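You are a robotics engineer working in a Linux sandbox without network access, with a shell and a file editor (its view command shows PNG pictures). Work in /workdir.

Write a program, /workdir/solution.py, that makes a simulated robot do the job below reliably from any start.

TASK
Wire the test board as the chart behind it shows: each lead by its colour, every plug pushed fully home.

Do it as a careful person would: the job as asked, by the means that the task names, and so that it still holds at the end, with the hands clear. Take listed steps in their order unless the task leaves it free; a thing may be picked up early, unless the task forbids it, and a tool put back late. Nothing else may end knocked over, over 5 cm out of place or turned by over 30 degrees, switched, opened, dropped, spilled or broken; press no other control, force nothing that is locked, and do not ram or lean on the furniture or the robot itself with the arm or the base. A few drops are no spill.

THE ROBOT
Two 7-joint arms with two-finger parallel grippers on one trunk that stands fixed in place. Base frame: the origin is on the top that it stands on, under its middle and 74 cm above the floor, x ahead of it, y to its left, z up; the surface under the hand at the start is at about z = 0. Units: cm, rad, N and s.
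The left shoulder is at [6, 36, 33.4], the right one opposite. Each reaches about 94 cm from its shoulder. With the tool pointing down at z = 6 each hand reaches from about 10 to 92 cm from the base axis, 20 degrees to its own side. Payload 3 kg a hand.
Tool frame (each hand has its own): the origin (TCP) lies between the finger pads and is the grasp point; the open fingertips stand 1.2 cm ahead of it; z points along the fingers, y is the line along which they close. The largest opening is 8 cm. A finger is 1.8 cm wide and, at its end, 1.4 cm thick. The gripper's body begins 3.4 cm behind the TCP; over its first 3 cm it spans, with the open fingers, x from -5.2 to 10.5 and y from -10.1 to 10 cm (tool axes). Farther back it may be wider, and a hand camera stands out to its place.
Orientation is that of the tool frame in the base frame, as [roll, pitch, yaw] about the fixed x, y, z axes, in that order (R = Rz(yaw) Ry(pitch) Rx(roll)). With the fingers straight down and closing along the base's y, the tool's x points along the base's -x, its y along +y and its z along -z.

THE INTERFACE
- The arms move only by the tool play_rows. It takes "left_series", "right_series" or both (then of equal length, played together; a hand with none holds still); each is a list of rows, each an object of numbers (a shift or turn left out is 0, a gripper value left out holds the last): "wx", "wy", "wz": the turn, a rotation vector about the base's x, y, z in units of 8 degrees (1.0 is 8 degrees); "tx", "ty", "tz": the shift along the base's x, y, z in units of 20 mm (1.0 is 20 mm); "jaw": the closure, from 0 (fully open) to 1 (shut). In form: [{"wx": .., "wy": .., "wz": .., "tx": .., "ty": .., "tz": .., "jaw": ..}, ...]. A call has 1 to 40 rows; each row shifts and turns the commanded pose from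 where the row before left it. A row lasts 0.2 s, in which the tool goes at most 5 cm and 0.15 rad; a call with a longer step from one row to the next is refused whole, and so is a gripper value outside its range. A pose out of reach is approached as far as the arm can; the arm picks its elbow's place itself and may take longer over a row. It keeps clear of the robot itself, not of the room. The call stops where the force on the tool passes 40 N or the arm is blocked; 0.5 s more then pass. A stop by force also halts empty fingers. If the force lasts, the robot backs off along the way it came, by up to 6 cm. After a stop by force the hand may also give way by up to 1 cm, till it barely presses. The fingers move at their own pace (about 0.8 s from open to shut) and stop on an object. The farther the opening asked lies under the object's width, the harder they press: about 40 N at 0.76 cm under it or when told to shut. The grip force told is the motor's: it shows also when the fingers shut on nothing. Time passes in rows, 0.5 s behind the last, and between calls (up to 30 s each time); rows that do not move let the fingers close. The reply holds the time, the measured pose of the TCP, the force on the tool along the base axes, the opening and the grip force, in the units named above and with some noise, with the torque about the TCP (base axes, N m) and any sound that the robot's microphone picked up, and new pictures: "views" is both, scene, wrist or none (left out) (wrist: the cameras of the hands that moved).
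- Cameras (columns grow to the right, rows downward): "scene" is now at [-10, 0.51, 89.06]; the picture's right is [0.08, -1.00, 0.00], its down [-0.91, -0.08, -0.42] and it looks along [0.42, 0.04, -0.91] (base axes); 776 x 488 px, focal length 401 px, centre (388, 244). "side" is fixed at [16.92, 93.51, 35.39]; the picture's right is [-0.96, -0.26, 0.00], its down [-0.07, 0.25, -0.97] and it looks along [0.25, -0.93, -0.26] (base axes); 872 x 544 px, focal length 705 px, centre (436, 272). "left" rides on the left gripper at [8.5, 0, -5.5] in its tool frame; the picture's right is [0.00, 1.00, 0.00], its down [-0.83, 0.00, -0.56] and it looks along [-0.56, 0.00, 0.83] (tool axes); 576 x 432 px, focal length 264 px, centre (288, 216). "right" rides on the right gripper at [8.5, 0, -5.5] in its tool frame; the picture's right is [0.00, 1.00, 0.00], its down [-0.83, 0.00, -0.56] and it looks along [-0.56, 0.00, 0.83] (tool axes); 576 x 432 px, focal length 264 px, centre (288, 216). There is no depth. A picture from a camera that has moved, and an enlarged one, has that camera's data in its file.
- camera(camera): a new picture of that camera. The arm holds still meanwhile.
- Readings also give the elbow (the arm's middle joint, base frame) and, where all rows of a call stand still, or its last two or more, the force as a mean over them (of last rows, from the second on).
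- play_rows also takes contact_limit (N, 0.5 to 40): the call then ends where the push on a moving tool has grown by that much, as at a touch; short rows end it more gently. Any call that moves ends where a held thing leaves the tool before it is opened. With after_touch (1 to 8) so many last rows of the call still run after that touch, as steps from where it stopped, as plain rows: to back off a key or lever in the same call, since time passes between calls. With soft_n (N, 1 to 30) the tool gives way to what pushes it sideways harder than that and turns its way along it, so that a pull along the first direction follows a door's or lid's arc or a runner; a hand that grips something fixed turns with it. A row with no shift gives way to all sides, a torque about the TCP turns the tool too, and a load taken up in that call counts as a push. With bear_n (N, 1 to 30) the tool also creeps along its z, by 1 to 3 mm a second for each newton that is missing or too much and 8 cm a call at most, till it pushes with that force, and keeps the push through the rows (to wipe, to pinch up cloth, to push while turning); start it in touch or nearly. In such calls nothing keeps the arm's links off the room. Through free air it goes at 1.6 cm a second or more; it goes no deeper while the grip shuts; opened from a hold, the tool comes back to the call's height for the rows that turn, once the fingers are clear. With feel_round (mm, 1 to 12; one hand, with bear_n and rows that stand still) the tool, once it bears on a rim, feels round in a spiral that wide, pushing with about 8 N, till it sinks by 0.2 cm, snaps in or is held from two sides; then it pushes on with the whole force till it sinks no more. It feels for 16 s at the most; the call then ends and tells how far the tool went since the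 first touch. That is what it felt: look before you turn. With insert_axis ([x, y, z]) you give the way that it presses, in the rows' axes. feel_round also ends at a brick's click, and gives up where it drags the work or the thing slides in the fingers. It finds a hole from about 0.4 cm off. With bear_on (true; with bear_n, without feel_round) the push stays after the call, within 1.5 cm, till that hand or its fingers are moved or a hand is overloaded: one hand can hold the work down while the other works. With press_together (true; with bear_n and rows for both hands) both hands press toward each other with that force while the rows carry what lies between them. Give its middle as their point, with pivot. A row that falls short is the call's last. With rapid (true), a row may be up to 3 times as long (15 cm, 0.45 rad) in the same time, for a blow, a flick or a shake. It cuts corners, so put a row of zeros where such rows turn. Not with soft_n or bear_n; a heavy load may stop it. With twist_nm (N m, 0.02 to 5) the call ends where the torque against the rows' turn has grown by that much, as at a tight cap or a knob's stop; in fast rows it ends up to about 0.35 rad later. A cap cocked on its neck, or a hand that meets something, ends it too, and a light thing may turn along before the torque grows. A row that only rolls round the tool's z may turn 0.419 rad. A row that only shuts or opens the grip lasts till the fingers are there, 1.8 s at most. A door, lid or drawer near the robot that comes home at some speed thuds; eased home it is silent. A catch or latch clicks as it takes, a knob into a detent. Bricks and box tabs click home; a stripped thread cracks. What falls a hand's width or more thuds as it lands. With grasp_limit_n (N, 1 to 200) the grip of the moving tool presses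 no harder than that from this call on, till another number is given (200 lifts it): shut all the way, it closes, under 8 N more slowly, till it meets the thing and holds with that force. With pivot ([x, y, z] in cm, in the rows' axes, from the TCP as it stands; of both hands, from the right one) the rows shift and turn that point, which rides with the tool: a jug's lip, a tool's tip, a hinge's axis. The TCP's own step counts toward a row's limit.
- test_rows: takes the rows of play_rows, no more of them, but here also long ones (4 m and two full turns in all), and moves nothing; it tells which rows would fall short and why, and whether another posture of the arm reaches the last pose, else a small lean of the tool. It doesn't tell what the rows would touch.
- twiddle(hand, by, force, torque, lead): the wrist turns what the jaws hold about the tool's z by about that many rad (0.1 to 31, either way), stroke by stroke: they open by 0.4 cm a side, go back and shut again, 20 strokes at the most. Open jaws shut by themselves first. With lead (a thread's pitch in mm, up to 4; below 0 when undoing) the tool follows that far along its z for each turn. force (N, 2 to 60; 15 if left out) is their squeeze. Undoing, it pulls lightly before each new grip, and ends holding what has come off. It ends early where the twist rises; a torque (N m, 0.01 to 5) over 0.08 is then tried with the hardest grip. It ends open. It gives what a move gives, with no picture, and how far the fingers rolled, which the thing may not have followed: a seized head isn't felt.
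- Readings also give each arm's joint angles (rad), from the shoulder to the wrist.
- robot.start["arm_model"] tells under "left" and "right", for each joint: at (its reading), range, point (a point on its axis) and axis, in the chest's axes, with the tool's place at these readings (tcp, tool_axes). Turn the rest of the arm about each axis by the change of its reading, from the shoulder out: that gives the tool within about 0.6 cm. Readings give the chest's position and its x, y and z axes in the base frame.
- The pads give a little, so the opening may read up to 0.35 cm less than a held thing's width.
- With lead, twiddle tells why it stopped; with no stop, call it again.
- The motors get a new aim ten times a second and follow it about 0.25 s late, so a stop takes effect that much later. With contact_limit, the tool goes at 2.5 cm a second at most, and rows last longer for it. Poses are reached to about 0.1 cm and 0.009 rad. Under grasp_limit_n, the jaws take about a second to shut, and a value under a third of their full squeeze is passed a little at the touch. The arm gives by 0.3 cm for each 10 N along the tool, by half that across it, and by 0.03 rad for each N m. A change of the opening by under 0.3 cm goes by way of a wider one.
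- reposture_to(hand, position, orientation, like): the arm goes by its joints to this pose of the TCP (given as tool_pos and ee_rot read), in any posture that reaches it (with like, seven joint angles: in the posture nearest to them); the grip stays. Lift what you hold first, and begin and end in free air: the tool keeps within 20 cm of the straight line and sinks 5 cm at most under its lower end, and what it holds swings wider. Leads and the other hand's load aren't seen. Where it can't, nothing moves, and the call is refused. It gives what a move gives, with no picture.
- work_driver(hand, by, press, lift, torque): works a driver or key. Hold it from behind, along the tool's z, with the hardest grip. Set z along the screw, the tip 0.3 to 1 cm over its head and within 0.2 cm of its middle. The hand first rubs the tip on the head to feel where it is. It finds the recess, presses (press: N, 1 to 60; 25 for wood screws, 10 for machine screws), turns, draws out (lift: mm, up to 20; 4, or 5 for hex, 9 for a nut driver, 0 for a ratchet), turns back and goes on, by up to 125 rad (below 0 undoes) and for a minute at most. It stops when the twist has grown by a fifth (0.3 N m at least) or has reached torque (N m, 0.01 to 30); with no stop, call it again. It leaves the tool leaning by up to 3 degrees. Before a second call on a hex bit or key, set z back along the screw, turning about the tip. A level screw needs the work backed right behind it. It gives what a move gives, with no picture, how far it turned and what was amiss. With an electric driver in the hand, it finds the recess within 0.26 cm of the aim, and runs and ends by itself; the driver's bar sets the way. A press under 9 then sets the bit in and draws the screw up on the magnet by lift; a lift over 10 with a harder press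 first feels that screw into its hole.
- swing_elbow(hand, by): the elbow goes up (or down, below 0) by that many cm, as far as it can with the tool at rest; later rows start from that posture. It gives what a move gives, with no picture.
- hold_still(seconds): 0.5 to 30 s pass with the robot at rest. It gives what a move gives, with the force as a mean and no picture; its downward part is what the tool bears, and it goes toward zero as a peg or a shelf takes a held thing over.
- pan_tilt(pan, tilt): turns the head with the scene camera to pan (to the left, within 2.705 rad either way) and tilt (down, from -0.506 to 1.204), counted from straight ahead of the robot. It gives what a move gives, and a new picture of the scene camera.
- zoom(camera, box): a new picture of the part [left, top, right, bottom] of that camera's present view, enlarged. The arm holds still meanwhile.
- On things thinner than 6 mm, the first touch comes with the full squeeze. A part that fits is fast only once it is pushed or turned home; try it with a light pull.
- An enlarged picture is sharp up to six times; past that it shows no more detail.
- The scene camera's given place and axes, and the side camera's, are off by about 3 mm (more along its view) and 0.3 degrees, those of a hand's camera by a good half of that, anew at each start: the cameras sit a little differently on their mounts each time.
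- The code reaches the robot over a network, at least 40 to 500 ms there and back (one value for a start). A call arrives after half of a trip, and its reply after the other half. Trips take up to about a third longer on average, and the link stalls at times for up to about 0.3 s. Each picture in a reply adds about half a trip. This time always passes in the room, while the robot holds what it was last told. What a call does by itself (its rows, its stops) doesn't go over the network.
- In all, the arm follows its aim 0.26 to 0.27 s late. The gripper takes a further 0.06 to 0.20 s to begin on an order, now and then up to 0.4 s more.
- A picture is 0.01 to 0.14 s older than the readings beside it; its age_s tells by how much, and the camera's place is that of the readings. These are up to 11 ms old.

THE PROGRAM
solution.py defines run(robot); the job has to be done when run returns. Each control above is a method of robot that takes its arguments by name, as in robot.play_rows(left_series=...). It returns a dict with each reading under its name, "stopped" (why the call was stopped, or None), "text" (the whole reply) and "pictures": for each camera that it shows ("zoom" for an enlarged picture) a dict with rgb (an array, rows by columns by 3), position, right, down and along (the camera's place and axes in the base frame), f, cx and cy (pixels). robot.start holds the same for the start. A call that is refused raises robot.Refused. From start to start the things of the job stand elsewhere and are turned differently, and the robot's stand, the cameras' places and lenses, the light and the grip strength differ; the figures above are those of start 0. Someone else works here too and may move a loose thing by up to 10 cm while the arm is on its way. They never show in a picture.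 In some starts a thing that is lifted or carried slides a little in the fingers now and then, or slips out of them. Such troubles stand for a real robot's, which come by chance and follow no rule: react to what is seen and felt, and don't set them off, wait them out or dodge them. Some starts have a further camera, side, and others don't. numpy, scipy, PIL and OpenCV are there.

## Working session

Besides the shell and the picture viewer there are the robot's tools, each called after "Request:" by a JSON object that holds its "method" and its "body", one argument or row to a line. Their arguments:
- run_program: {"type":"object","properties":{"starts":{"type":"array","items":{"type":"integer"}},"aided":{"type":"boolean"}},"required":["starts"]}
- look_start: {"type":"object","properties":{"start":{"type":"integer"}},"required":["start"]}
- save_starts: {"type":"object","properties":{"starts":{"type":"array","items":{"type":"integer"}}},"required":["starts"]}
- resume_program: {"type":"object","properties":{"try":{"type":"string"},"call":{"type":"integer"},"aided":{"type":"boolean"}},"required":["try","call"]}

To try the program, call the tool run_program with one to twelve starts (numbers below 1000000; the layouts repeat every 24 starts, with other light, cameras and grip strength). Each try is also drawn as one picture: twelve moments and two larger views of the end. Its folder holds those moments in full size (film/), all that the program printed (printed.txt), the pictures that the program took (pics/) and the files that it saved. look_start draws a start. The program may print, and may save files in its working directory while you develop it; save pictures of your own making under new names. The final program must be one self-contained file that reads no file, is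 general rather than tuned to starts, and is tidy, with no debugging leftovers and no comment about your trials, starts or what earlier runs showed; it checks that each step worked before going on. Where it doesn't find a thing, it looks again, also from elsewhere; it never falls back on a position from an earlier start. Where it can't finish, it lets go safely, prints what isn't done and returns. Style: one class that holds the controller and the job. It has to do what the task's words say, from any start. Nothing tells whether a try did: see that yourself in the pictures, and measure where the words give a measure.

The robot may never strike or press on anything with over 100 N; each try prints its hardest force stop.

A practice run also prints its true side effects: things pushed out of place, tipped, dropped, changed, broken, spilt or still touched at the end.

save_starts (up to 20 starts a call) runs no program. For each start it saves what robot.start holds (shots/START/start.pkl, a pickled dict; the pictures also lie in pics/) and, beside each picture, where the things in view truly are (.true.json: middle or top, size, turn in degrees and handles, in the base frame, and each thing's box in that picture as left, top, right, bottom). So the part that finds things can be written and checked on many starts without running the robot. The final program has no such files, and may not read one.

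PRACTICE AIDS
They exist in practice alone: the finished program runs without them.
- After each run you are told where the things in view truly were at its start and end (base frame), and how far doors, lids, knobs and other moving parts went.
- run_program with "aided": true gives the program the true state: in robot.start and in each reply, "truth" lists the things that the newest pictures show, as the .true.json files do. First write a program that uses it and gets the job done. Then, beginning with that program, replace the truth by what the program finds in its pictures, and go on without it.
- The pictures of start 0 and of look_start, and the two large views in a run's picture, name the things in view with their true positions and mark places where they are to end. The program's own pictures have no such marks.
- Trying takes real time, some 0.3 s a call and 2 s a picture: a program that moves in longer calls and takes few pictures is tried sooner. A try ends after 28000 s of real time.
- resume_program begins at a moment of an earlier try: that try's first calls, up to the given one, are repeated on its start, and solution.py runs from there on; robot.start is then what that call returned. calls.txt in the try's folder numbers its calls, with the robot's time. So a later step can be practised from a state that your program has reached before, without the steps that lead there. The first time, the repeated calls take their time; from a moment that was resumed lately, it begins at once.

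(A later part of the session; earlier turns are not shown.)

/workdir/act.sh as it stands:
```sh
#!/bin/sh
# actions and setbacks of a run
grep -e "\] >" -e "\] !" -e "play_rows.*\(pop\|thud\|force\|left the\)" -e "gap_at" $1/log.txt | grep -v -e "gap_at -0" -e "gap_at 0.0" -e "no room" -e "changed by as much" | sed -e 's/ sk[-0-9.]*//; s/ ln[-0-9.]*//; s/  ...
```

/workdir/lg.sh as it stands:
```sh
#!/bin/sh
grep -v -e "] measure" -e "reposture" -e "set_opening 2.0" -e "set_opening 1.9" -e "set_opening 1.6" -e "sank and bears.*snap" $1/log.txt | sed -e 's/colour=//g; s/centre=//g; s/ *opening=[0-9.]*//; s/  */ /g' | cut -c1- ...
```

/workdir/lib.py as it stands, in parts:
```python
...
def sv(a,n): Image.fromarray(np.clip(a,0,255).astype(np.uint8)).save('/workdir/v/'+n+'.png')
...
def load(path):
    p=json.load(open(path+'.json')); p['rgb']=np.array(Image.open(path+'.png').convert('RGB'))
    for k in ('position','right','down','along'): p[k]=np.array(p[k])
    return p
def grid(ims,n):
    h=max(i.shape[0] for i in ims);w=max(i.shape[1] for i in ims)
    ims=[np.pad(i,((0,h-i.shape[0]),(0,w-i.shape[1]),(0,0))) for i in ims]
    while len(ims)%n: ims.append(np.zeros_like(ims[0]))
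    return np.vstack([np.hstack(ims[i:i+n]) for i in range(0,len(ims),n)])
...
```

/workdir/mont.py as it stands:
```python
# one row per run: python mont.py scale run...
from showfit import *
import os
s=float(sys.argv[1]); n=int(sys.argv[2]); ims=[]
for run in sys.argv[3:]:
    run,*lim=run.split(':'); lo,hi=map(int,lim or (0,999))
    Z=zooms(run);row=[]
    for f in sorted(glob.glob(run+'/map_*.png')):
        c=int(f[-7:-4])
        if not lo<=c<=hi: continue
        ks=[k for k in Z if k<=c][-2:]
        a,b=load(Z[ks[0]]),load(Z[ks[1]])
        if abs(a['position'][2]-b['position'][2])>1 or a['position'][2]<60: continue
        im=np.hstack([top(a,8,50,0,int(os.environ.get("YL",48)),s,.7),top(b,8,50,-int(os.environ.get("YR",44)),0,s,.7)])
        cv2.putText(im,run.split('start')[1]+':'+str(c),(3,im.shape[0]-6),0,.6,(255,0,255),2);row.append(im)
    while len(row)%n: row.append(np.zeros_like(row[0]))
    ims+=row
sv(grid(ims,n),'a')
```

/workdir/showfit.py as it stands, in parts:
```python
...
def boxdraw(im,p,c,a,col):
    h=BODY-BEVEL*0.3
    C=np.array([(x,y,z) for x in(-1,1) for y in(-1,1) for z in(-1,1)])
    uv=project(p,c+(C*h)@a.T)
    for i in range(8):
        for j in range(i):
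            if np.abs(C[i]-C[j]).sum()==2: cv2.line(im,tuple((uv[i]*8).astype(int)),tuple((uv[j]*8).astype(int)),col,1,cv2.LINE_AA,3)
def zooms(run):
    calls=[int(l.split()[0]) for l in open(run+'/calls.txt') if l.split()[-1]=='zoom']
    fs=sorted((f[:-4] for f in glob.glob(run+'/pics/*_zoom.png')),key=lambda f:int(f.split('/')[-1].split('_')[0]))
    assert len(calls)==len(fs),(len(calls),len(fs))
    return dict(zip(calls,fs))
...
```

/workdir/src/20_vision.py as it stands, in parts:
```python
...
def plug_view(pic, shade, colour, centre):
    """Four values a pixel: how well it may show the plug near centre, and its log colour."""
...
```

Request:
{"method": "run_program", "body": {
  "starts": [33,40,42,46,47,27,32,53],
  "aided": true
}}

```text
start 33: the program ran to its end; ended at 1005 s after 377 calls; force stops 0; side effects: none; picture: runs/019_start33/film.png
truly, at the start (base frame, cm): green lead middle [29.7, 32.1, 0.5]; green plug middle [41.0, 30.3, 0.8], turned -130.0 degrees; green plug middle [35.6, 21.2, 0.8], turned -124.0 degrees; yellow lead middle [16.7, -1.7, 0.3]; yellow plug middle [27.8, 2.7, 0.8], turned -94.0 degrees; yellow plug middle [27.0, -7.6, 0.8], turned -94.0 degrees; blue lead middle [30.6, 37.4, 0.3]; blue plug middle [35.6, 48.2, 0.8], turned -51.0 degrees; blue plug middle [42.1, 40.1, 0.8], turned -51.0 degrees; white lead middle [30.5, 10.4, 0.3]; white plug middle [41.7, 14.6, 0.8], turned -96.0 degrees; white plug middle [40.6, 4.2, 0.8], turned -96.0 degrees; red lead middle [31.1, -26.3, 0.3]; red plug middle [38.4, -17.2, 0.8], turned -65.0 degrees; red plug middle [42.8, -26.6, 0.8], turned -65.0 degrees; wiring chart middle [61.9, 8.6, 13.3], turned -89.0 degrees
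truly, at the end (base frame, cm): green lead middle [33.6, 29.8, 2.1]; green plug middle [43.7, 38.0, 4.1], turned -90.0 degrees; green plug middle [43.7, 21.6, 4.0], turned -90.0 degrees; yellow lead middle [33.7, 9.1, 1.9]; yellow plug middle [43.7, 18.2, 4.0], turned -87.0 degrees; yellow plug middle [43.7, 0.5, 4.0], turned -90.0 degrees; blue lead middle [33.5, 22.2, 1.9]; blue plug middle [43.7, 29.5, 3.9], turned -90.0 degrees; blue plug middle [43.7, 15.0, 4.0], turned -90.0 degrees; white lead middle [34.0, 1.8, 1.8]; white plug middle [43.7, 11.6, 4.0], turned -86.0 degrees; white plug middle [43.7, -8.0, 4.0], turned -90.0 degrees; red lead middle [35.0, -4.2, 1.9]; red plug middle [43.5, 8.3, 4.0], turned -86.0 degrees; red plug middle [43.6, -16.5, 4.0], turned -90.0 degrees
calls 377 time 1004.6 wired 10

start 40: the program ran to its end; ended at 996 s after 375 calls; force stops 0; side effects: none; picture: runs/019_start40/film.png
truly, at the start (base frame, cm): green lead middle [17.0, 6.8, 0.3]; green plug middle [27.5, 12.3, 0.8], turned -88.0 degrees; green plug middle [27.8, 1.9, 0.8], turned -88.0 degrees; yellow lead middle [18.1, -14.0, 0.4]; yellow plug middle [28.4, -9.0, 0.8], turned -88.0 degrees; yellow plug middle [29.2, -19.3, 0.8], turned -93.0 degrees; blue lead middle [24.9, 32.0, 0.3]; blue plug middle [36.4, 34.9, 0.8], turned -102.0 degrees; blue plug middle [34.3, 24.7, 0.8], turned -102.0 degrees; white lead middle [26.9, -2.2, 0.4]; white plug middle [35.4, 5.3, 0.8], turned -71.0 degrees; white plug middle [38.9, -4.5, 0.8], turned -71.0 degrees; red lead middle [19.1, -17.8, 0.3]; red plug middle [30.1, -13.8, 0.8], turned -95.0 degrees; red plug middle [29.0, -24.1, 0.8], turned -97.0 degrees; wiring chart middle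 [62.1, -1.4, 13.3], turned -89.0 degrees
truly, at the end (base frame, cm): green lead middle [33.6, 20.1, 2.1]; green plug middle [43.7, 28.0, 4.0], turned -90.0 degrees; green plug middle [43.7, 11.7, 4.0], turned -93.0 degrees; yellow lead middle [33.7, -0.4, 2.2]; yellow plug middle [43.7, 8.3, 4.0], turned -90.0 degrees; yellow plug middle [43.7, -9.5, 4.1], turned -90.0 degrees; blue lead middle [33.5, 12.0, 1.9]; blue plug middle [43.7, 19.5, 4.0], turned -90.0 degrees; blue plug middle [43.6, 4.9, 4.0], turned -87.0 degrees; white lead middle [34.1, -7.6, 1.9]; white plug middle [43.7, 1.7, 4.0], turned -89.0 degrees; white plug middle [43.8, -18.0, 4.0], turned -90.0 degrees; red lead middle [35.0, -14.3, 1.8]; red plug middle [43.5, -1.7, 4.0], turned -86.0 degrees; red plug middle [43.6, -26.5, 4.0], turned -90.0 degrees
calls 375 time 995.8 wired 10

start 42: the program ran to its end; ended at 920 s after 354 calls; force stops 0; side effects: none; picture: runs/019_start42/film.png
truly, at the start (base frame, cm): green lead middle [24.3, 18.8, 0.4]; green plug middle [36.1, 20.6, 0.8], turned -108.0 degrees; green plug middle [32.9, 10.5, 0.8], turned -107.0 degrees; yellow lead middle [14.6, -6.7, 0.3]; yellow plug middle [25.5, -1.4, 0.8], turned -82.0 degrees; yellow plug middle [25.0, -9.3, 0.8], turned -75.0 degrees; blue lead middle [24.1, 34.1, 0.3]; blue plug middle [33.5, 41.4, 0.8], turned -78.0 degrees; blue plug middle [35.6, 31.2, 0.8], turned -78.0 degrees; white lead middle [29.6, 7.5, 0.3]; white plug middle [40.6, 11.9, 0.8], turned -95.0 degrees; white plug middle [39.9, 1.6, 0.8], turned -94.0 degrees; red lead middle [17.8, -19.1, 0.3]; red plug middle [29.3, -16.9, 0.8], turned -101.0 degrees; red plug middle [26.6, -26.7, 0.8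], turned -105.0 degrees; wiring chart middle [62.4, -2.6, 13.3], turned -87.0 degrees
truly, at the end (base frame, cm): green lead middle [33.7, 19.9, 1.9]; green plug middle [43.7, 28.0, 4.0], turned -90.0 degrees; green plug middle [43.7, 11.6, 4.0], turned -91.0 degrees; yellow lead middle [33.8, -0.8, 1.9]; yellow plug middle [43.7, 8.3, 4.0], turned -90.0 degrees; yellow plug middle [43.7, -9.5, 4.0], turned -90.0 degrees; blue lead middle [33.5, 12.2, 2.1]; blue plug middle [43.7, 19.5, 4.0], turned -90.0 degrees; blue plug middle [43.7, 5.0, 4.0], turned -90.0 degrees; white lead middle [34.0, -8.2, 1.9]; white plug middle [43.7, 1.6, 4.0], turned -88.0 degrees; white plug middle [43.7, -18.0, 4.0], turned -91.0 degrees; red lead middle [35.0, -14.0, 2.5]; red plug middle [43.6, -1.6, 4.0], turned -91.0 degrees; red plug middle [43.6, -26.5, 4.0], turned -90.0 degrees
Trying again: the left arm has too little room to carry the yellow plug.
calls 354 time 919.6 wired 10

start 46: the program ran to its end; ended at 1178 s after 439 calls; force stops 0; side effects: none; picture: runs/019_start46/film.png
truly, at the start (base frame, cm): green lead middle [25.7, 20.6, 0.4]; green plug middle [37.5, 20.4, 0.8], turned -116.0 degrees; green plug middle [32.9, 11.1, 0.8], turned -118.0 degrees; yellow lead middle [25.4, -8.7, 0.3]; yellow plug middle [32.8, 0.7, 0.8], turned -64.0 degrees; yellow plug middle [37.3, -8.7, 0.8], turned -64.0 degrees; blue lead middle [26.3, 24.9, 0.4]; blue plug middle [31.5, 35.1, 0.8], turned -54.0 degrees; blue plug middle [38.4, 27.1, 0.8], turned -59.0 degrees; white lead middle [30.1, 8.3, 0.3]; white plug middle [41.0, 13.0, 0.8], turned -94.0 degrees; white plug middle [40.5, 2.6, 0.8], turned -93.0 degrees; red lead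 middle [28.5, -21.2, 0.3]; red plug middle [40.2, -21.0, 0.8], turned -116.0 degrees; red plug middle [35.7, -30.4, 0.8], turned -116.0 degrees; wiring chart middle [64.1, -1.0, 13.3], turned -89.0 degrees
truly, at the end (base frame, cm): green lead middle [33.7, 19.8, 1.9]; green plug middle [43.7, 28.0, 4.0], turned -90.0 degrees; green plug middle [43.7, 11.6, 4.0], turned -90.0 degrees; yellow lead middle [36.9, 0.0, 3.5]; yellow plug middle [43.7, 8.3, 4.0], turned -90.0 degrees; yellow plug middle [43.7, -9.5, 4.0], turned -91.0 degrees; blue lead middle [33.5, 12.3, 2.1]; blue plug middle [43.7, 19.5, 4.0], turned -90.0 degrees; blue plug middle [43.7, 5.0, 4.1], turned -90.0 degrees; white lead middle [34.1, -7.7, 1.8]; white plug middle [43.7, 1.7, 4.0], turned -90.0 degrees; white plug middle [43.7, -18.0, 4.0], turned -91.0 degrees; red lead middle [35.0, -14.3, 1.9]; red plug middle [43.5, -1.7, 4.0], turned -87.0 degrees; red plug middle [43.6, -26.5, 4.0], turned -90.0 degrees
Trying again: the fingers closed to 0.0 cm on the white lead.
Trying again: the white lead was held back on its way.
calls 439 time 1177.4 wired 10

start 47: the program ran to its end; ended at 988 s after 383 calls; force stops 0; side effects: none; picture: runs/019_start47/film.png
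truly, at the start (base frame, cm): green lead middle [22.6, 15.0, 0.3]; green plug middle [32.9, 20.9, 0.8], turned -86.0 degrees; green plug middle [33.6, 10.5, 0.8], turned -86.0 degrees; yellow lead middle [19.2, -15.9, 0.3]; yellow plug middle [28.1, -8.0, 0.8], turned -76.0 degrees; yellow plug middle [30.8, -18.1, 0.8], turned -73.0 degrees; blue lead middle [30.7, 35.9, 0.3]; blue plug middle [41.5, 40.8, 0.8], turned -92.0 degrees; blue plug middle [41.2, 30.4, 0.8], turned -92.0 degrees; white lead middle [29.0, -0.9, 0.3]; white plug middle [39.2, 5.2, 0.8], turned -85.0 degrees; white plug middle [40.1, -5.2, 0.8], turned -86.0 degrees; red lead middle [27.7, -21.7, 0.4]; red plug middle [37.8, -15.8, 0.8], turned -86.0 degrees; red plug middle [38.5, -26.2, 0.8], turned -87.0 degrees; wiring chart middle [62.5, 6.1, 13.3], turned -91.0 degrees
truly, at the end (base frame, cm): green lead middle [33.6, 20.0, 1.9]; green plug middle [43.7, 28.0, 4.0], turned -90.0 degrees; green plug middle [43.7, 11.7, 4.0], turned -92.0 degrees; yellow lead middle [33.8, -0.6, 2.0]; yellow plug middle [43.7, 8.3, 4.0], turned -90.0 degrees; yellow plug middle [43.7, -9.5, 4.0], turned -90.0 degrees; blue lead middle [33.5, 12.1, 2.0]; blue plug middle [43.7, 19.5, 4.0], turned -90.0 degrees; blue plug middle [43.7, 4.9, 4.0], turned -87.0 degrees; white lead middle [34.1, -8.1, 1.9]; white plug middle [43.7, 1.8, 4.0], turned -92.0 degrees; white plug middle [43.7, -18.0, 4.1], turned -90.0 degrees; red lead middle [34.9, -14.0, 2.5]; red plug middle [43.6, -1.6, 4.0], turned -90.0 degrees; red plug middle [43.6, -26.5, 4.0], turned -90.0 degrees
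calls 383 time 987.9 wired 10

start 27: the program ran to its end; ended at 1215 s after 414 calls; force stops 1, the hardest at 40 N; side effects: none; picture: runs/019_start27/film.png
truly, at the start (base frame, cm): green lead middle [25.8, 17.0, 0.4]; green plug middle [37.4, 22.2, 0.8], turned -86.0 degrees; green plug middle [35.6, 11.1, 0.9], turned -94.0 degrees; yellow lead middle [27.5, -8.8, 0.3]; yellow plug middle [39.4, -9.4, 0.8], turned -119.0 degrees; yellow plug middle [34.3, -18.5, 0.8], turned -119.0 degrees; blue lead middle [26.3, 32.4, 0.3]; blue plug middle [33.8, 41.6, 0.8], turned -65.0 degrees; blue plug middle [38.2, 32.2, 0.8], turned -65.0 degrees; white lead middle [29.3, 6.6, 0.3]; white plug middle [41.2, 5.8, 0.8], turned -120.0 degrees; white plug middle [36.0, -3.2, 0.8], turned -120.0 degrees; red lead middle [31.9, -32.3, 0.3]; red plug middle [41.8, -26.1, 0.8], turned -84.0 degrees; red plug middle [42.9, -36.5, 0.8], turned -84.0 degrees; wiring chart middle [63.0, 2.1, 13.3], turned -90.0 degrees
truly, at the end (base frame, cm): green lead middle [34.5, 19.2, 1.9]; green plug middle [43.7, 27.9, 4.0], turned -88.0 degrees; green plug middle [43.6, 11.7, 4.0], turned -93.0 degrees; yellow lead middle [33.9, 0.2, 2.3]; yellow plug middle [43.7, -9.5, 4.0], turned 90.0 degrees; yellow plug middle [43.7, 8.4, 4.0], turned 86.0 degrees; blue lead middle [33.4, 12.3, 2.3]; blue plug middle [43.7, 19.5, 4.0], turned -90.0 degrees; blue plug middle [43.7, 5.0, 4.0], turned -90.0 degrees; white lead middle [34.0, -8.5, 1.9]; white plug middle [43.6, 1.6, 4.0], turned -86.0 degrees; white plug middle [43.7, -18.1, 4.0], turned -88.0 degrees; red lead middle [35.1, -14.0, 1.9]; red plug middle [43.6, -1.6, 4.0], turned -90.0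 degrees; red plug middle [43.6, -26.5, 4.0], turned -90.0 degrees
Trying again: the yellow lead was held back on its way.
Trying again: the fingers closed to 1.93 cm on the yellow lead.
Trying again: the yellow lead was held back on its way.
calls 414 time 1215.0 wired 10

start 32: the program ran to its end; ended at 968 s after 365 calls; force stops 0; side effects: none; picture: runs/019_start32/film.png
truly, at the start (base frame, cm): green lead middle [23.8, 16.1, 0.4]; green plug middle [33.9, 22.4, 0.8], turned -83.0 degrees; green plug middle [35.0, 12.1, 0.8], turned -84.0 degrees; yellow lead middle [27.7, -22.0, 0.4]; yellow plug middle [33.7, -11.8, 0.8], turned -56.0 degrees; yellow plug middle [39.6, -20.4, 0.8], turned -57.0 degrees; blue lead middle [28.8, 20.3, 0.3]; blue plug middle [36.2, 29.6, 0.8], turned -65.0 degrees; blue plug middle [40.7, 20.2, 0.8], turned -65.0 degrees; white lead middle [30.4, -8.1, 0.3]; white plug middle [40.9, -2.7, 0.8], turned -89.0 degrees; white plug middle [41.2, -13.1, 0.8], turned -87.0 degrees; red lead middle [26.7, -31.6, 0.4]; red plug middle [38.2, -29.1, 0.8], turned -105.0 degrees; red plug middle [35.5, -39.2, 0.8], turned -105.0 degrees; wiring chart middle [63.6, 3.2, 13.3], turned -89.0 degrees
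truly, at the end (base frame, cm): green lead middle [33.6, 19.8, 2.1]; green plug middle [43.7, 28.0, 4.0], turned -90.0 degrees; green plug middle [43.7, 11.6, 4.0], turned -90.0 degrees; yellow lead middle [34.2, -2.5, 2.2]; yellow plug middle [43.7, 8.3, 4.0], turned -90.0 degrees; yellow plug middle [43.8, -9.5, 4.0], turned -90.0 degrees; blue lead middle [33.5, 12.3, 1.9]; blue plug middle [43.7, 19.5, 4.0], turned -90.0 degrees; blue plug middle [43.7, 5.0, 4.0], turned -89.0 degrees; white lead middle [34.1, -7.8, 1.8]; white plug middle [43.7, 1.8, 4.0], turned -93.0 degrees; white plug middle [43.8, -18.0, 4.0], turned -90.0 degrees; red lead middle [35.0, -13.7, 2.1]; red plug middle [43.5, -1.6, 4.1], turned -89.0 degrees; red plug middle [43.6, -26.5, 4.0], turned -90.0 degrees
calls 365 time 968.1 wired 10

start 53: the program ran to its end; ended at 712 s after 296 calls; force stops 0; side effects: none; picture: runs/019_start53/film.png
truly, at the start (base frame, cm): green lead middle [19.9, 16.8, 0.3]; green plug middle [31.4, 19.7, 0.8], turned -102.0 degrees; green plug middle [29.2, 9.5, 0.8], turned -102.0 degrees; yellow lead middle [23.4, -11.1, 0.3]; yellow plug middle [35.0, -13.7, 0.8], turned -129.0 degrees; yellow plug middle [28.5, -21.8, 0.8], turned -129.0 degrees; blue lead middle [30.1, 39.7, 0.3]; blue plug middle [41.4, 43.1, 0.8], turned -99.0 degrees; blue plug middle [39.8, 32.8, 0.8], turned -99.0 degrees; white lead middle [23.4, 4.6, 0.3]; white plug middle [35.5, 3.8, 0.8], turned -122.0 degrees; white plug middle [30.0, -5.0, 0.8], turned -122.0 degrees; red lead middle [30.9, -30.1, 0.3]; red plug middle [42.1, -26.5, 0.8], turned -99.0 degrees; red plug middle [40.5, -36.8, 0.8], turned -99.0 degrees; wiring chart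 middle [61.9, -1.4, 13.3], turned -88.0 degrees
truly, at the end (base frame, cm): green lead middle [33.6, 19.8, 1.9]; green plug middle [43.7, 28.0, 4.0], turned -89.0 degrees; green plug middle [43.7, 11.6, 4.0], turned -90.0 degrees; yellow lead middle [33.7, -0.6, 2.1]; yellow plug middle [43.7, 8.3, 4.1], turned -90.0 degrees; yellow plug middle [43.7, -9.5, 4.0], turned -90.0 degrees; blue lead middle [33.5, 12.2, 2.0]; blue plug middle [43.7, 19.5, 4.0], turned -90.0 degrees; blue plug middle [43.7, 5.0, 4.0], turned -89.0 degrees; white lead middle [34.1, -8.3, 1.9]; white plug middle [43.7, 1.8, 4.0], turned -92.0 degrees; white plug middle [43.7, -18.0, 4.1], turned -91.0 degrees; red lead middle [34.9, -14.0, 2.6]; red plug middle [43.6, -1.6, 4.0], turned -90.0 degrees; red plug middle [43.6, -26.5, 4.0], turned -90.0 degrees
calls 296 time 712.3 wired 10
```

```bash
cd /workdir; cp -r src src_v4; for s in 27 46 42; do echo "== $s"; ./act.sh runs/019_start$s 60; done; YL=26 YR=40 python mont.py 4.6 6 runs/019_start27:0:400; grep -h "passed its limit" runs/019*/log.txt | cut -c1-140
```

```text
== 27
[17]WgL(37,22) r 0.0 [40]WgR(36,11) r -7.4 [61] gap_at 0.94 [61]press_home ({colour=green across=9.75 home=False} 0.94) [69] gap_at 0.39 [69]press_home ({colour=green across=9.75 home=False} 0.39) [81]yR(34,-18) l 2.6>(29,-22) [92] play_rows left [39.76, 10.71, 34.72] [0.0, -0.1, 0.5] 2 [96]wR(36,-3) l 4.5>(27,-8) [110]yR(40,-4) l 4.0>(30,2) [125]WrL(42,-26) l 0.2 [148]WrR(36,-24) l -5.3 [171]~yL(42,12) r 9.1>(18,19) bk5.0 g3.8 [177] !yellow lead was held back on its way [185]yR(31,2) r 14.1>(20,10) [200]WwR(29,-9) l 0.0 [221] gap_at 0.44 [221]press_home ({colour=white across=-19.81 home=False} 0.4 [233]WwL(40,5) l -6.8 g1.2 [256]WyR(21,10) r 6.0 [280]WyL(40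,13) l 8.8 g7.8 lo [291] play_rows left [39.41, 12.01, 2.13] [1.2, -0.3, 3.5] 1 [293] !fingersosed to 1.93 cm on the yellow lead [297]WyL(40,13) r 12.6 g8.8 lo [309] !yellow lead was held back on its way [317]~yL(41,14) l 14.4>(24,2) bk7.0 g4.6 [330]WyL(31,4) l -6.5 [349]WbR(38,32) r 2.2 [372]WbL(32,32) r -8.0 [391]check () [409] gap_at 0.13 
== 46
[17]wR(41,3) r 1.6>(25,2) [31]yR(37,-9) l 1.5>(25,-8) [45]WrR(36,-31) l 0.0 [68]WrL(41,-21) l -7.8 [91]wR(27,1) r 3.6>(20,4) [106]WyR(25,-8) l 2.5 [129]WyL(33,1) l -8.0 [153]gR(33,11) r 10.7>(32,16) [167]gL(37,21) r 12.3>(31,29) [181]gR(33,16) r 4.8>(34,22) [195]WwR(21,2) r 0.0 [216] gap_at 0.35 [216]press_home ({colour=white across=-19.96 home=False} 0.3 [229]~wL(38,9) l -0.5>(19,-7) bk8.0 g4.7 [236] !fingersosed to 0.0 cm on the white lead [241]~wL(38,9) r 2.9>(20,-7) bk7.0 g4.5 [247] !white lead was held back on its way [255]WwL(39,9) l 7.9 g6.9 lo [279] gap_at 0.11 [284]bR(38,27) r 6.9>(23,14) [298]WgL(31,30) r 0.0 [321]WgR(34,21) r -8.0 [344]WbL(30,35) r 0.2 [367]WbR(24,13) r -7.9 [391]check () [397] gap_at 0.47 [397]press_home ({colour=white across=-0.12 home=False} 0.47 [405] gap_at 0.34 [405]press_home ({colour=white across=-0.12 home=False} 0.34 [417] gap_at 0.23 [417]press_home ({colour=yellow across=-11.44 home=False} 0. 
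== 42
[17]yL(25,-1) l 4.5>(20,-2) [32]gR(33,11) r 2.7>(20,13) [46]WwR(40,2) l 0.0 [69]WwL(39,8) l -6.9 g1.1 [93]WgR(21,13) r 0.0 [117]WgL(36,21) r -8.0 [140]WyR(25,-9) l 1.6 [163]WyL(22,0) l -7.8 [171] !left arm has too little room to carry the yellow plug [178]yL(22,0) r -4.6>(26,1) [193]WyL(27,1) r -7.4 [216]WrR(27,-27) l 0.3 [239]~rL(29,-15) l -3.1>(22,-17) bk3.0 g3.2 [264]WrL(23,-15) l -6.0 g2.0 [288]WbR(35,31) r 2.6 [311]WbL(32,32) r -8.0 [330]check () 
[291]     play_rows left [39.41, 12.01, 2.13] [1.2, -0.3, 3.5] 1.93 the force on the tool passed its limit at 40 N (the readings  
```

View /workdir/v/a.png

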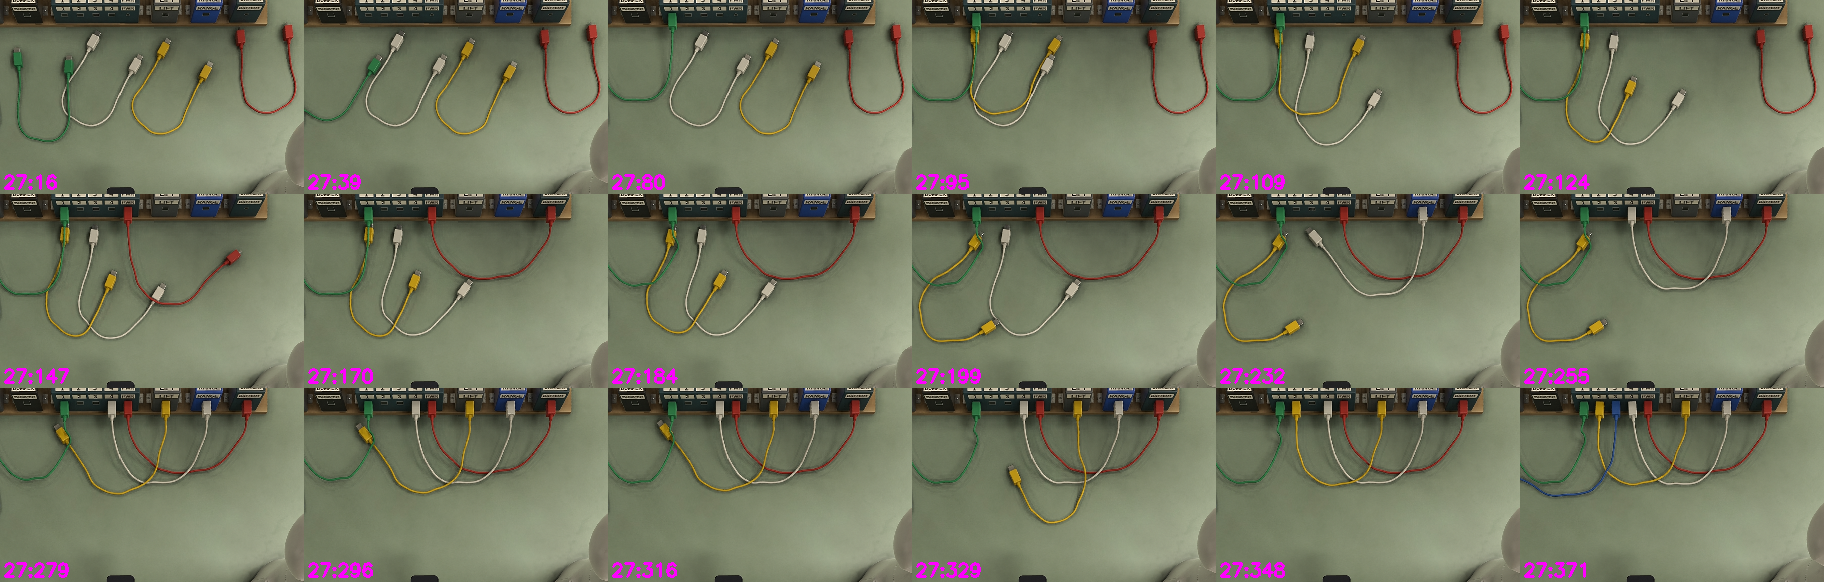

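```bash
cd /workdir; sed -n '/^\[5[0-9]\]/,/^\[96\]/p' runs/019_start27/log.txt | cut -c1-210 | grep -v measure; grep -E "^(5[4-9]|6[0-9]|7[0-9]|8[0-9]|9[0-3]) " runs/019_start27/joints.txt | sed 's/\[[^]]*\]//2' | tr '\n' ';'
```

```text
[51] set_opening 1.62
[53]    fit [ 0.3   0.27 -0.46  0.14] 0.89 err [-0.1   0.29  0.3 ] tilt 121 rise 8.1
[55]     play_rows right [42.78, 11.58, 5.44] [0.0, -0.2, 0.7] 1.54 it sank and bears again, or is held from two sides; the comm  [0.82, -0.14, -0.21]
[56] set_opening 2.07
[58] set_opening 2.96
[61]    fit [-0.94 -0.04 -0.  ] 0.81 err [-0.51  0.19  0.47] tilt 97 rise 0.0
[61] gap_at 0.94
[61] > press_home ({colour=green across=9.75 home=False} 0.94)
[64] set_opening 1.09
[69]    fit [-0.39  0.08  0.01] 0.88 err [-0.36  0.21  0.28] tilt 93 rise 0.0
[69] gap_at 0.39
[69] > press_home ({colour=green across=9.75 home=False} 0.39)
[72] set_opening 1.04
[74]     play_rows right [41.14, 11.76, 5.25] [-8.6, -1.2, 0.1] 1.04  snap [0.32, -0.14, 0.26]
[77]    fit [ 0.04  0.02 -0.  ] 0.90 err [-0.24  0.26  0.17] tilt 90 rise 0.0
[77] gap_at -0.04
[80] plugs r(42,-26,6) r(43,-36,3) y(39,-9,-27) y(34,-18,-29) b(33,42,27) b(38,32,25) w(41,6,-28) w(36,-3,-30)
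[81] > shift yR(34,-18) l 2.6 ->(29,-22) sk0.00 ln0.21 bk0.35 sl1.5 cl0.30 g0.0
[84]    fit [ 0.15 -0.47  0.01] 0.90 err [ 0.06 -0.23 -0.05] tilt 90 rise -0.0
[87] set_opening 1.64
[90] set_opening 2.78
[92]     play_rows left [39.76, 10.71, 34.72] [0.0, -0.1, 0.5] 2.63 the held thing left the tool; the commanded pose is now the  thud 
[95] plugs r(42,-26,6) r(43,-36,3) y(42,13,2|g9?1.1) y(40,-4,-35) b(33,42,27) b(38,32,25) w(41,6,-29|y15) w(36,-3,-29)
[96] > shift wR(36,-3) l 4.5 ->(27,-8) sk0.00 ln0.21 bk0.35 sl1.5 cl0.55 g0.6
54 r [41.24, 11.67, 5.64]  [0.0, 0.0, 0.8] 1.54;55 r [42.78, 11.58, 5.44]  [0.0, -0.2, 0.7] 1.54;56 r [42.77, 11.55, 5.34]  [-0.4, -0.2, 0.6] 2.07;57 r [42.38, 11.6, 7.86]  [-0.5, -0.5, 1.1] 2.07;58 r [42.37, 11.6, 7.84]  [-1.2, 0.8, -0.1] 2.96;59 r [42.42, 11.61, 12.05]  [0.5, 0.0, 0.6] 2.96;60 r [41.32, 11.9, 11.26]  [-0.3, -0.2, 0.3] 7.98;62 r [38.78, 11.74, 8.01]  [1.1, 0.1, 0.4] 1.98;63 r [38.55, 11.8, 4.97]  [0.1, 0.8, -0.3] 1.98;64 r [38.55, 11.8, 4.98]  [0.0, 0.0, -0.7] 1.09;65 r [39.48, 11.91, 4.87]  [-1.3, -0.5, 0.2] 1.09;66 r [40.83, 11.9, 4.91]  [-8.2, -2.1, 1.3] 1.13;67 r [40.73, 11.66, 7.78]  [0.4, -0.2, 0.0] 1.09;68 r [41.39, 11.95, 11.28]  [0.0, 0.7, -0.3] 8.0;70 r [39.15, 11.85, 7.89]  [0.5, 0.1, -0.5] 2.01;71 r [39.09, 11.8, 5.1]  [0.5, 0.5, 0.2] 2.01;72 r [39.09, 11.81, 5.11]  [-1.2, 0.4, 0.2] 1.04;73 r [40.13, 11.81, 5.04]  [-0.4, -0.3, 0.9] 1.04;74 r [41.14, 11.76, 5.25]  [-8.6, -1.2, 0.1] 1.04;75 r [41.09, 11.75, 8.45]  [0.6, 1.0, 0.8] 1.02;76 r [41.34, 11.86, 11.1]  [0.2, -0.4, 0.9] 7.94;78 r [39.82, -62.06, 41.89]  [1.4, -0.2, 0.2] 7.94;82 l [33.74, -18.09, 9.92]  [0.0, -0.1, -0.9] 3.26;85 l [33.76, -18.42, 6.7]  [-0.1, 0.4, 0.0] 3.26;86 l [34.27, -18.56, 1.67]  [-0.2, -0.5, 0.1] 3.26;87 l [34.28, -18.55, 1.68]  [-1.1, -0.2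, 0.2] 1.64;88 l [28.85, -21.23, 3.54]  [-0.1, 0.4, 0.6] 1.64;89 l [28.8, -21.49, 1.78]  [-0.6, 0.0, -0.2] 1.64;90 l [28.8, -21.48, 1.78]  [-0.2, -0.4, 0.2] 2.78;91 l [29.0, -21.5, 12.07]  [0.1, 0.9, -0.3] 2.78;92 l [39.76, 10.71, 34.72]  [0.0, -0.1, 0.5] 2.63;93 l [39.94, 61.96, 41.78]  [0.1, 0.4, 0.0] 2.63;
```

```bash
cd /workdir; YL=44 YR=22 python mont.py 4.6 6 runs/019_start46:0:300; ./lg.sh runs/019_start46 | sed -n '/\[19[0-9]\]/,/\[284\]/p' | grep -v -e "fall short" -e set_op | cut -c1-110 | head -34;  ./lg.sh runs/019_start46 | sed -n '/\[391\]/,$p' | grep -e gap_at -e play_rows | cut -c1-100 | tr '\n' ';'
```

```text
[194] plugs g(31,30,1|b12) g(34,22,8) b(30,35,24) b(38,27,26) w(41,13,-11) w(21,2,-46)
[195] > wire wR(21,2) r 0.0 sk0.00 ln0.21 bk0.35 sl1.5 cl0.30 g0.0
[203] fit [ 0.72 -0.65 -0.01] 0.75 err [ 0.71 -0.64 -0.17] tilt 90 rise -0.0
[208] fit [-0.18 0.06 -0.2 -0.07] 0.62 err [ 0.79 0.06 -0.3 ] tilt 90 rise -4.2
[210] play_rows right [43.84, -17.97, 4.98] [-0.3, -0.3, 0.0] 1.65 it sank and bears again, or is held from tw
[216] fit [-0.35 0.03 -0. ] 0.84 err [ 0.07 0.14 -0.12] tilt 90 rise 0.0
[216] gap_at 0.35
[216] > press_home ({white across=-19.96 home=False} 0.35)
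[221] play_rows right [41.11, -17.81, 4.55] [-9.4, -2.9, 1.0] 1.07 snap [0.36, 0.02, 0.07]
[224] fit [ 0.02 0.04 -0. ] 0.87 err [ 0.14 0.05 -0.12] tilt 89 rise 0.0
[224] gap_at -0.02
[228] plugs g(31,30,1|b12) g(34,22,8) b(30,35,24) b(38,27,26) w(38,9,54|y2)
[229] > draw_aside wL(38,9) l -0.5 ->(19,-7) sk0.00 ln0.21 bk8.0 sl1.4 cl0.20 g4.7
[236] ! the fingers closed to 0.0 cm on the white lead
[240] plugs g(31,30,1|b12) g(34,22,8) b(30,35,24) b(38,27,26) w(38,9,58|y1)
[241] > draw_aside wL(38,9) r 2.9 ->(20,-7) sk0.00 ln0.21 bk7.0 sl1.4 cl0.20 g4.5
[247] play_rows right [27.5, -2.05, 6.68] [1.7, 0.3, -0.2] 0.28 the force on the tool changed by as much as wa
[247] ! the white lead was held back on its way
[254] plugs g(31,30,1|b12) g(34,22,8) b(30,35,24) b(38,27,26) w(39,9,56|y2)
[255] > wire wL(39,9) l 7.9 sk-0.45 ln0.31 bk0.85 sl1.5 cl0.55 g6.9 lo
[263] fit [-0.05 -0.18 -0.02] 0.79 err [ 0.12 0.11 -0.05] tilt 86 rise 0.0
[268] fit [ 0.2 0.05 -0.04 -0.01] 0.73 err [ 0.28 0.01 -0.08] tilt 87 rise -0.9
[270] play_rows left [42.59, 1.71, 5.32] [-1.2, 0.6, -0.3] 1.6 it sank and bears again, or is held from two si
[274] play_rows left [42.25, 1.82, 11.71] [-1.0, 0.3, -0.7] 3.03 the force on the tool changed by as much as w
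[279] fit [-0.11 0.21 -0. ] 0.72 err [ 0.12 0.07 -0.1 ] tilt 88 rise 0.0
[279] gap_at 0.11
[283] plugs g(31,30,1|b12) g(34,22,8) b(30,35,24) b(38,27,26)
[284] > shift bR(38,27) r 6.9 ->(23,14) sk0.00 ln0.21 bk0.35 sl1.5 cl0.30 g0.0
[395] gap_at 0.05;[397] gap_at 0.47;[405] gap_at 0.34;[410] play_rows left [41.12, 1.61, 4.73] [-9.7, 0.6, 2.2] 1.11 snap [0.23, -0.07, 0.07];[413] gap_at -0.01;[415] gap_at 0.02;[417] gap_at 0.23;[425] gap_at -0.06;[427] gap_at -0.07;[430] gap_at -0.07;[432] gap_at -0.01;[434] gap_at -0.05;[436] gap_at -0.08;[438] gap_at -0.04;
```

View /workdir/v/a.png

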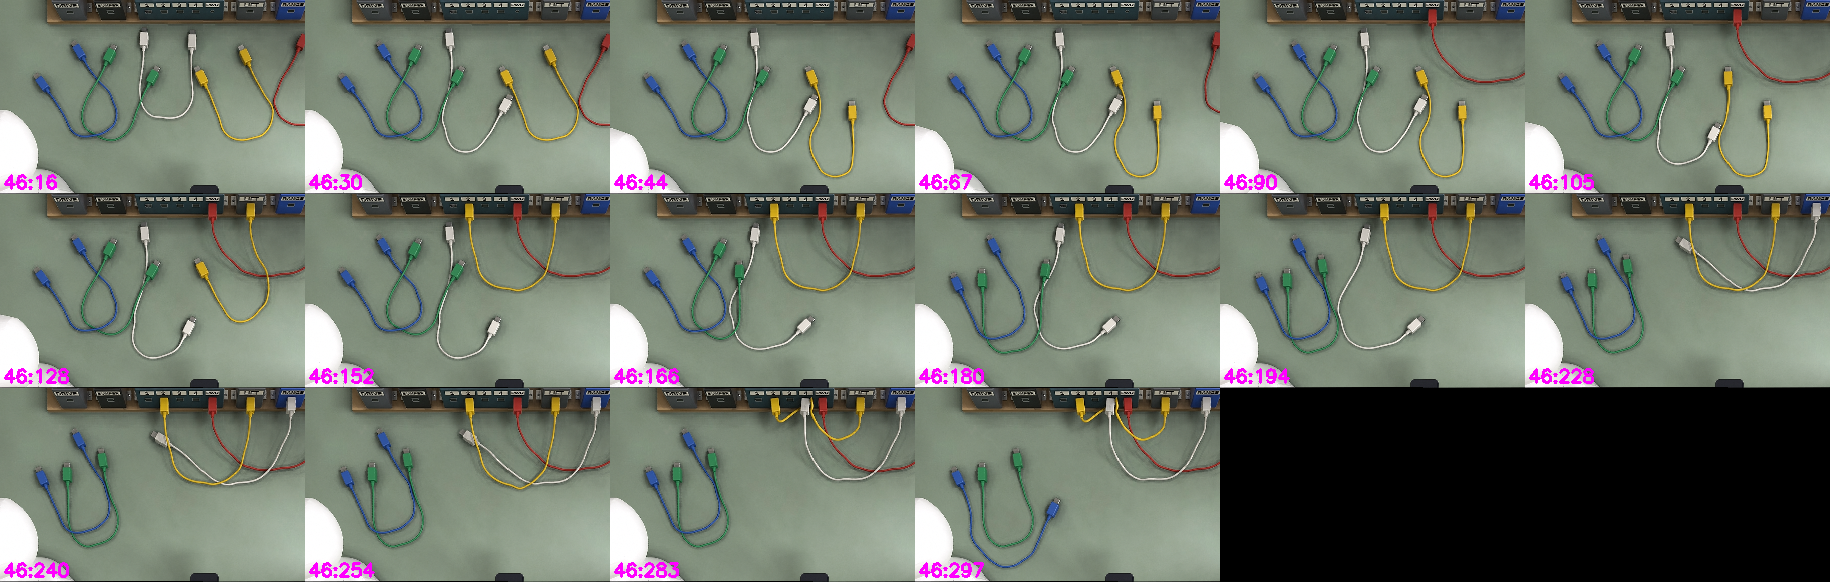

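```bash
cd /workdir; cat > outl.py <<'E'
import sys,re,glob,pickle,numpy as np
rows=[]
for run in sys.argv[1:]:
    try: F={f['call']:f for f in pickle.load(open(run+'/fits.pkl','rb'))}
    except Exception: continue
    R=[]
    for l in open(run+'/log.txt'):
        m=re.match(r'\[(\d+)\]\s+fit \[(.*?)\] (\S+) err \[(.*?)\] tilt (\d+) rise (\S+)',l)
        if m and int(m[1]) in F:
            f=F[int(m[1])]; R.append((run,int(m[1]),f['kind'],f['colour'],float(m[3]),np.array(m[4].split(),float),int(m[5]),float(m[6])))
    rows+=R
for k in ('refine','find_in_hand','gap_at'):
    for c in ('white','red','green','blue','yellow'):
        S=[r for r in rows if r[2]==k and r[3]==c and r[4]>.4]
        E=np.array([r[5] for r in S]); print(k,c,len(S),'sd',E.std(0).round(2),'score p10',np.percentile([r[4] for r in S],10).round(2))
for r in rows:
    if r[4]>.4 and (np.abs(r[5][:2]).max()>.55 or (r[2]=='find_in_hand' and abs(abs(r[6]-90)-abs(r[7]))>5)): print(r[0][5:],*r[1:])
E
python outl.py runs/017* runs/018* runs/019*
```

```text
refine white 89 sd [0.26 0.27 0.16] score p10 0.75
refine red 57 sd [0.15 0.15 0.15] score p10 0.83
refine green 95 sd [0.19 0.15 0.17] score p10 0.6
refine blue 58 sd [0.2  0.15 0.15] score p10 0.86
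refine yellow 93 sd [0.13 0.16 0.15] score p10 0.85
find_in_hand white 45 sd [0.25 0.12 0.15] score p10 0.69
find_in_hand red 48 sd [0.16 0.11 0.14] score p10 0.82
find_in_hand green 51 sd [0.18 0.15 0.15] score p10 0.83
find_in_hand blue 49 sd [0.18 0.14 0.16] score p10 0.86
find_in_hand yellow 48 sd [0.14 0.11 0.16] score p10 0.88
gap_at white 63 sd [0.14 0.12 0.14] score p10 0.84
gap_at red 42 sd [0.14 0.11 0.15] score p10 0.85
gap_at green 49 sd [0.2  0.15 0.16] score p10 0.88
gap_at blue 41 sd [0.16 0.14 0.15] score p10 0.85
gap_at yellow 44 sd [0.16 0.1  0.17] score p10 0.88
017_start14 312 refine white 0.75 [ 0.55 -0.7  -0.23] 90 -0.0
017_start14 317 find_in_hand white 0.87 [ 0.56 -0.06 -0.26] 90 -1.2
017_start16 288 find_in_hand green 0.54 [-0.08  0.1   0.19] 62 -8.4
017_start16 421 refine green 0.61 [ 0.58 -0.12 -0.43] 77 -0.0
017_start18 154 refine white 0.73 [ 0.69 -0.38 -0.03] 90 -0.0
017_start9 111 refine white 0.74 [ 0.49 -0.76  0.07] 90 -0.0
017_start9 116 find_in_hand white 0.69 [ 0.62 -0.15 -0.05] 90 -1.1
018_start26 87 find_in_hand red 0.89 [ 0.67  0.08 -0.33] 91 0.2
018_start26 228 refine white 0.72 [-0.1  -0.92 -0.41] 91 -0.0
018_start29 223 refine yellow 0.71 [ 0.16 -0.88 -0.62] 101 -0.0
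018_start33 118 refine white 0.76 [ 0.56 -0.75 -0.09] 90 -0.0
018_start33 123 find_in_hand white 0.79 [ 0.67  0.23 -0.24] 90 -4.7
018_start34 289 refine white 0.75 [ 0.33 -0.64  0.07] 90 -0.0
019_start27 53 find_in_hand green 0.89 [-0.1   0.29  0.3 ] 121 8.1
019_start27 208 refine white 0.8 [ 0.71 -0.85 -0.14] 90 -0.0
019_start27 213 find_in_hand white 0.87 [ 0.76 -0.2  -0.23] 90 -3.1
019_start33 118 refine white 0.76 [ 0.52 -0.8  -0.09] 90 -0.0
019_start33 123 find_in_hand white 0.7 [ 0.73  0.16 -0.2 ] 94 -3.0
019_start33 273 find_in_hand blue 0.87 [0.24 0.15 0.11] 118 15.2
019_start40 209 refine white 0.74 [ 0.67 -0.79 -0.06] 89 -0.0
019_start40 214 find_in_hand white 0.82 [ 0.67  0.03 -0.23] 89 -2.3
019_start46 94 refine white 0.8 [ 0.78 -0.42 -0.17] 90 -0.0
019_start46 203 refine white 0.75 [ 0.71 -0.64 -0.17] 90 -0.0
019_start46 208 find_in_hand white 0.62 [ 0.79  0.06 -0.3 ] 90 -4.2
```

```bash
cd /workdir; cat > showf.py <<'E'
# python showf.py run:call ... (fit pictures with match view)
from showfit import *
ims=[]
for a in sys.argv[1:]:
    run,c=a.split(':'); run='runs/'+run
    f=[f for f in pickle.load(open(run+'/fits.pkl','rb')) if f['call']==int(c)][0]; p=load(zooms(run)[int(c)]); im=p['rgb'].copy()
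    boxdraw(im,p,f['centre'],f['axes'],(255,0,255)); cv2.putText(im,f"{a[4:]} {f['score']:.2f}",(5,25),0,.8,(255,255,0),2)
    ims+=[im,np.dstack([plug_view(p,f['shade'],f['colour'],f['centre0'])[...,0]*255]*3).astype(np.uint8)]
sv(cv2.resize(grid(ims,6),None,fx=.5,fy=.5,interpolation=cv2.INTER_AREA),'a')
E
python showf.py 019_start46:203 019_start46:208 019_start40:209 019_start40:214 019_start27:53 019_start33:273
```

```text
(no output)
```

View /workdir/v/a.png

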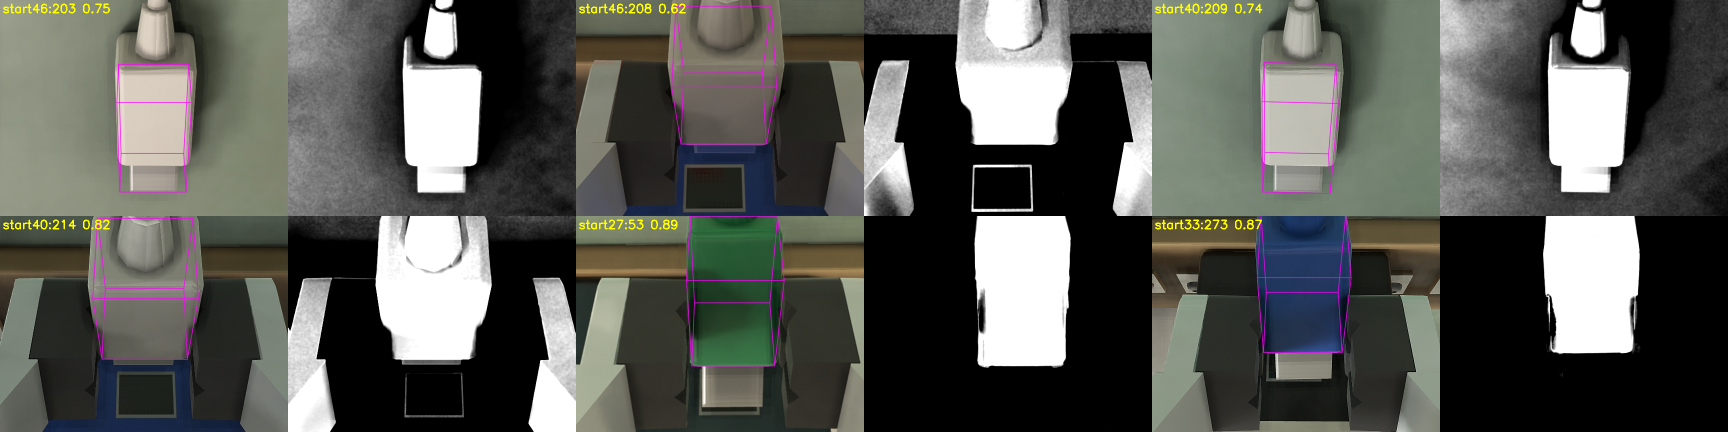

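```bash
cd /workdir; cat > outl2.py <<'E'
import sys,re,glob,pickle,numpy as np
np.set_printoptions(precision=2,suppress=True)
rows=[]
for run in sys.argv[1:]:
    try: F={f['call']:f for f in pickle.load(open(run+'/fits.pkl','rb'))}
    except Exception: continue
    for l in open(run+'/log.txt'):
        m=re.match(r'\[(\d+)\]\s+fit \[(.*?)\] (\S+) err \[(.*?)\] tilt (\d+) rise (\S+)',l)
        if m and int(m[1]) in F:
            f=F[int(m[1])]; rows.append((run,f,np.array(m[2].split(),float),float(m[3]),np.array(m[4].split(),float),int(m[5])))
for c in ('white','red','green','blue','yellow'):
    S=[r for r in rows if r[1]['kind']=='refine' and r[1]['colour']==c and r[3]>.4]
    E0=np.array([(r[4]-r[1]['centre']+r[1]['centre0'])@r[1]['axes'] for r in S]); E=np.array([r[4]@r[1]['axes'] for r in S])
    print(c,'map along/across',E0.mean(0)[:2],E0.std(0)[:2],np.abs(E0[:,0]).max().round(2),'fit',E.mean(0)[:2],E.std(0)[:2])
for run,f,v,s,e,t in rows:
    if f['kind']=='find_in_hand' and (abs(t-90)>5 or abs(v[0])>.55 or abs(v[2])>.4): print(run[5:],f['call'],f['colour'],v,s,e,t)
E
python outl2.py runs/016* runs/017* runs/018* runs/019*
```

```text
white map along/across [ 0.1  -0.03] [0.24 0.18] 0.84 fit [0.15 0.  ] [0.37 0.11]
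red map along/across [ 0.13 -0.05] [0.22 0.19] 0.55 fit [ 0.17 -0.  ] [0.16 0.12]
green map along/across [-0.16  0.01] [0.2  0.19] 0.75 fit [-0.02  0.01] [0.19 0.12]
blue map along/across [-0.08  0.1 ] [0.24 0.24] 0.71 fit [-0.    0.03] [0.22 0.14]
yellow map along/across [-0.09  0.01] [0.21 0.17] 0.63 fit [ 0.01 -0.02] [0.16 0.11]
016_start22 97 yellow [ 0.3  -0.17 -0.63  0.07] 0.9 [ 0.23 -0.23 -0.15] 108
016_start22 209 white [ 0.93 -0.18  0.12  0.07] 0.76 [-0.1  -0.15 -0.11] 95
016_start6 501 white [ 0.07  0.11  0.18 -0.19] 0.86 [ 0.35  0.11 -0.35] 78
017_start16 288 green [ 0.32  0.07  0.71 -0.14] 0.54 [-0.08  0.1   0.19] 62
017_start22 229 green [ 0.27 -0.1  -0.14  0.1 ] 0.88 [-0.01 -0.1   0.05] 96
017_start6 256 white [-0.01 -0.09  0.25 -0.22] 0.85 [ 0.14 -0.06  0.03] 76
017_start6 309 white [ 0.33 -0.11  0.54 -0.13] 0.76 [ 0.43 -0.13 -0.07] 82
018_start29 270 yellow [-0.17 -0.    0.11  0.1 ] 0.91 [ 0.27 -0.06 -0.12] 96
019_start27 53 green [ 0.3   0.27 -0.46  0.14] 0.89 [-0.1   0.29  0.3 ] 121
019_start32 313 red [ 0.19  0.03  0.38 -0.11] 0.82 [-0.2   0.06  0.32] 79
019_start33 273 blue [ 0.17  0.16 -0.5   0.27] 0.87 [0.24 0.15 0.11] 118
019_start42 277 red [-0.09  0.09  0.3  -0.25] 0.85 [ 0.27  0.11 -0.06] 76
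```

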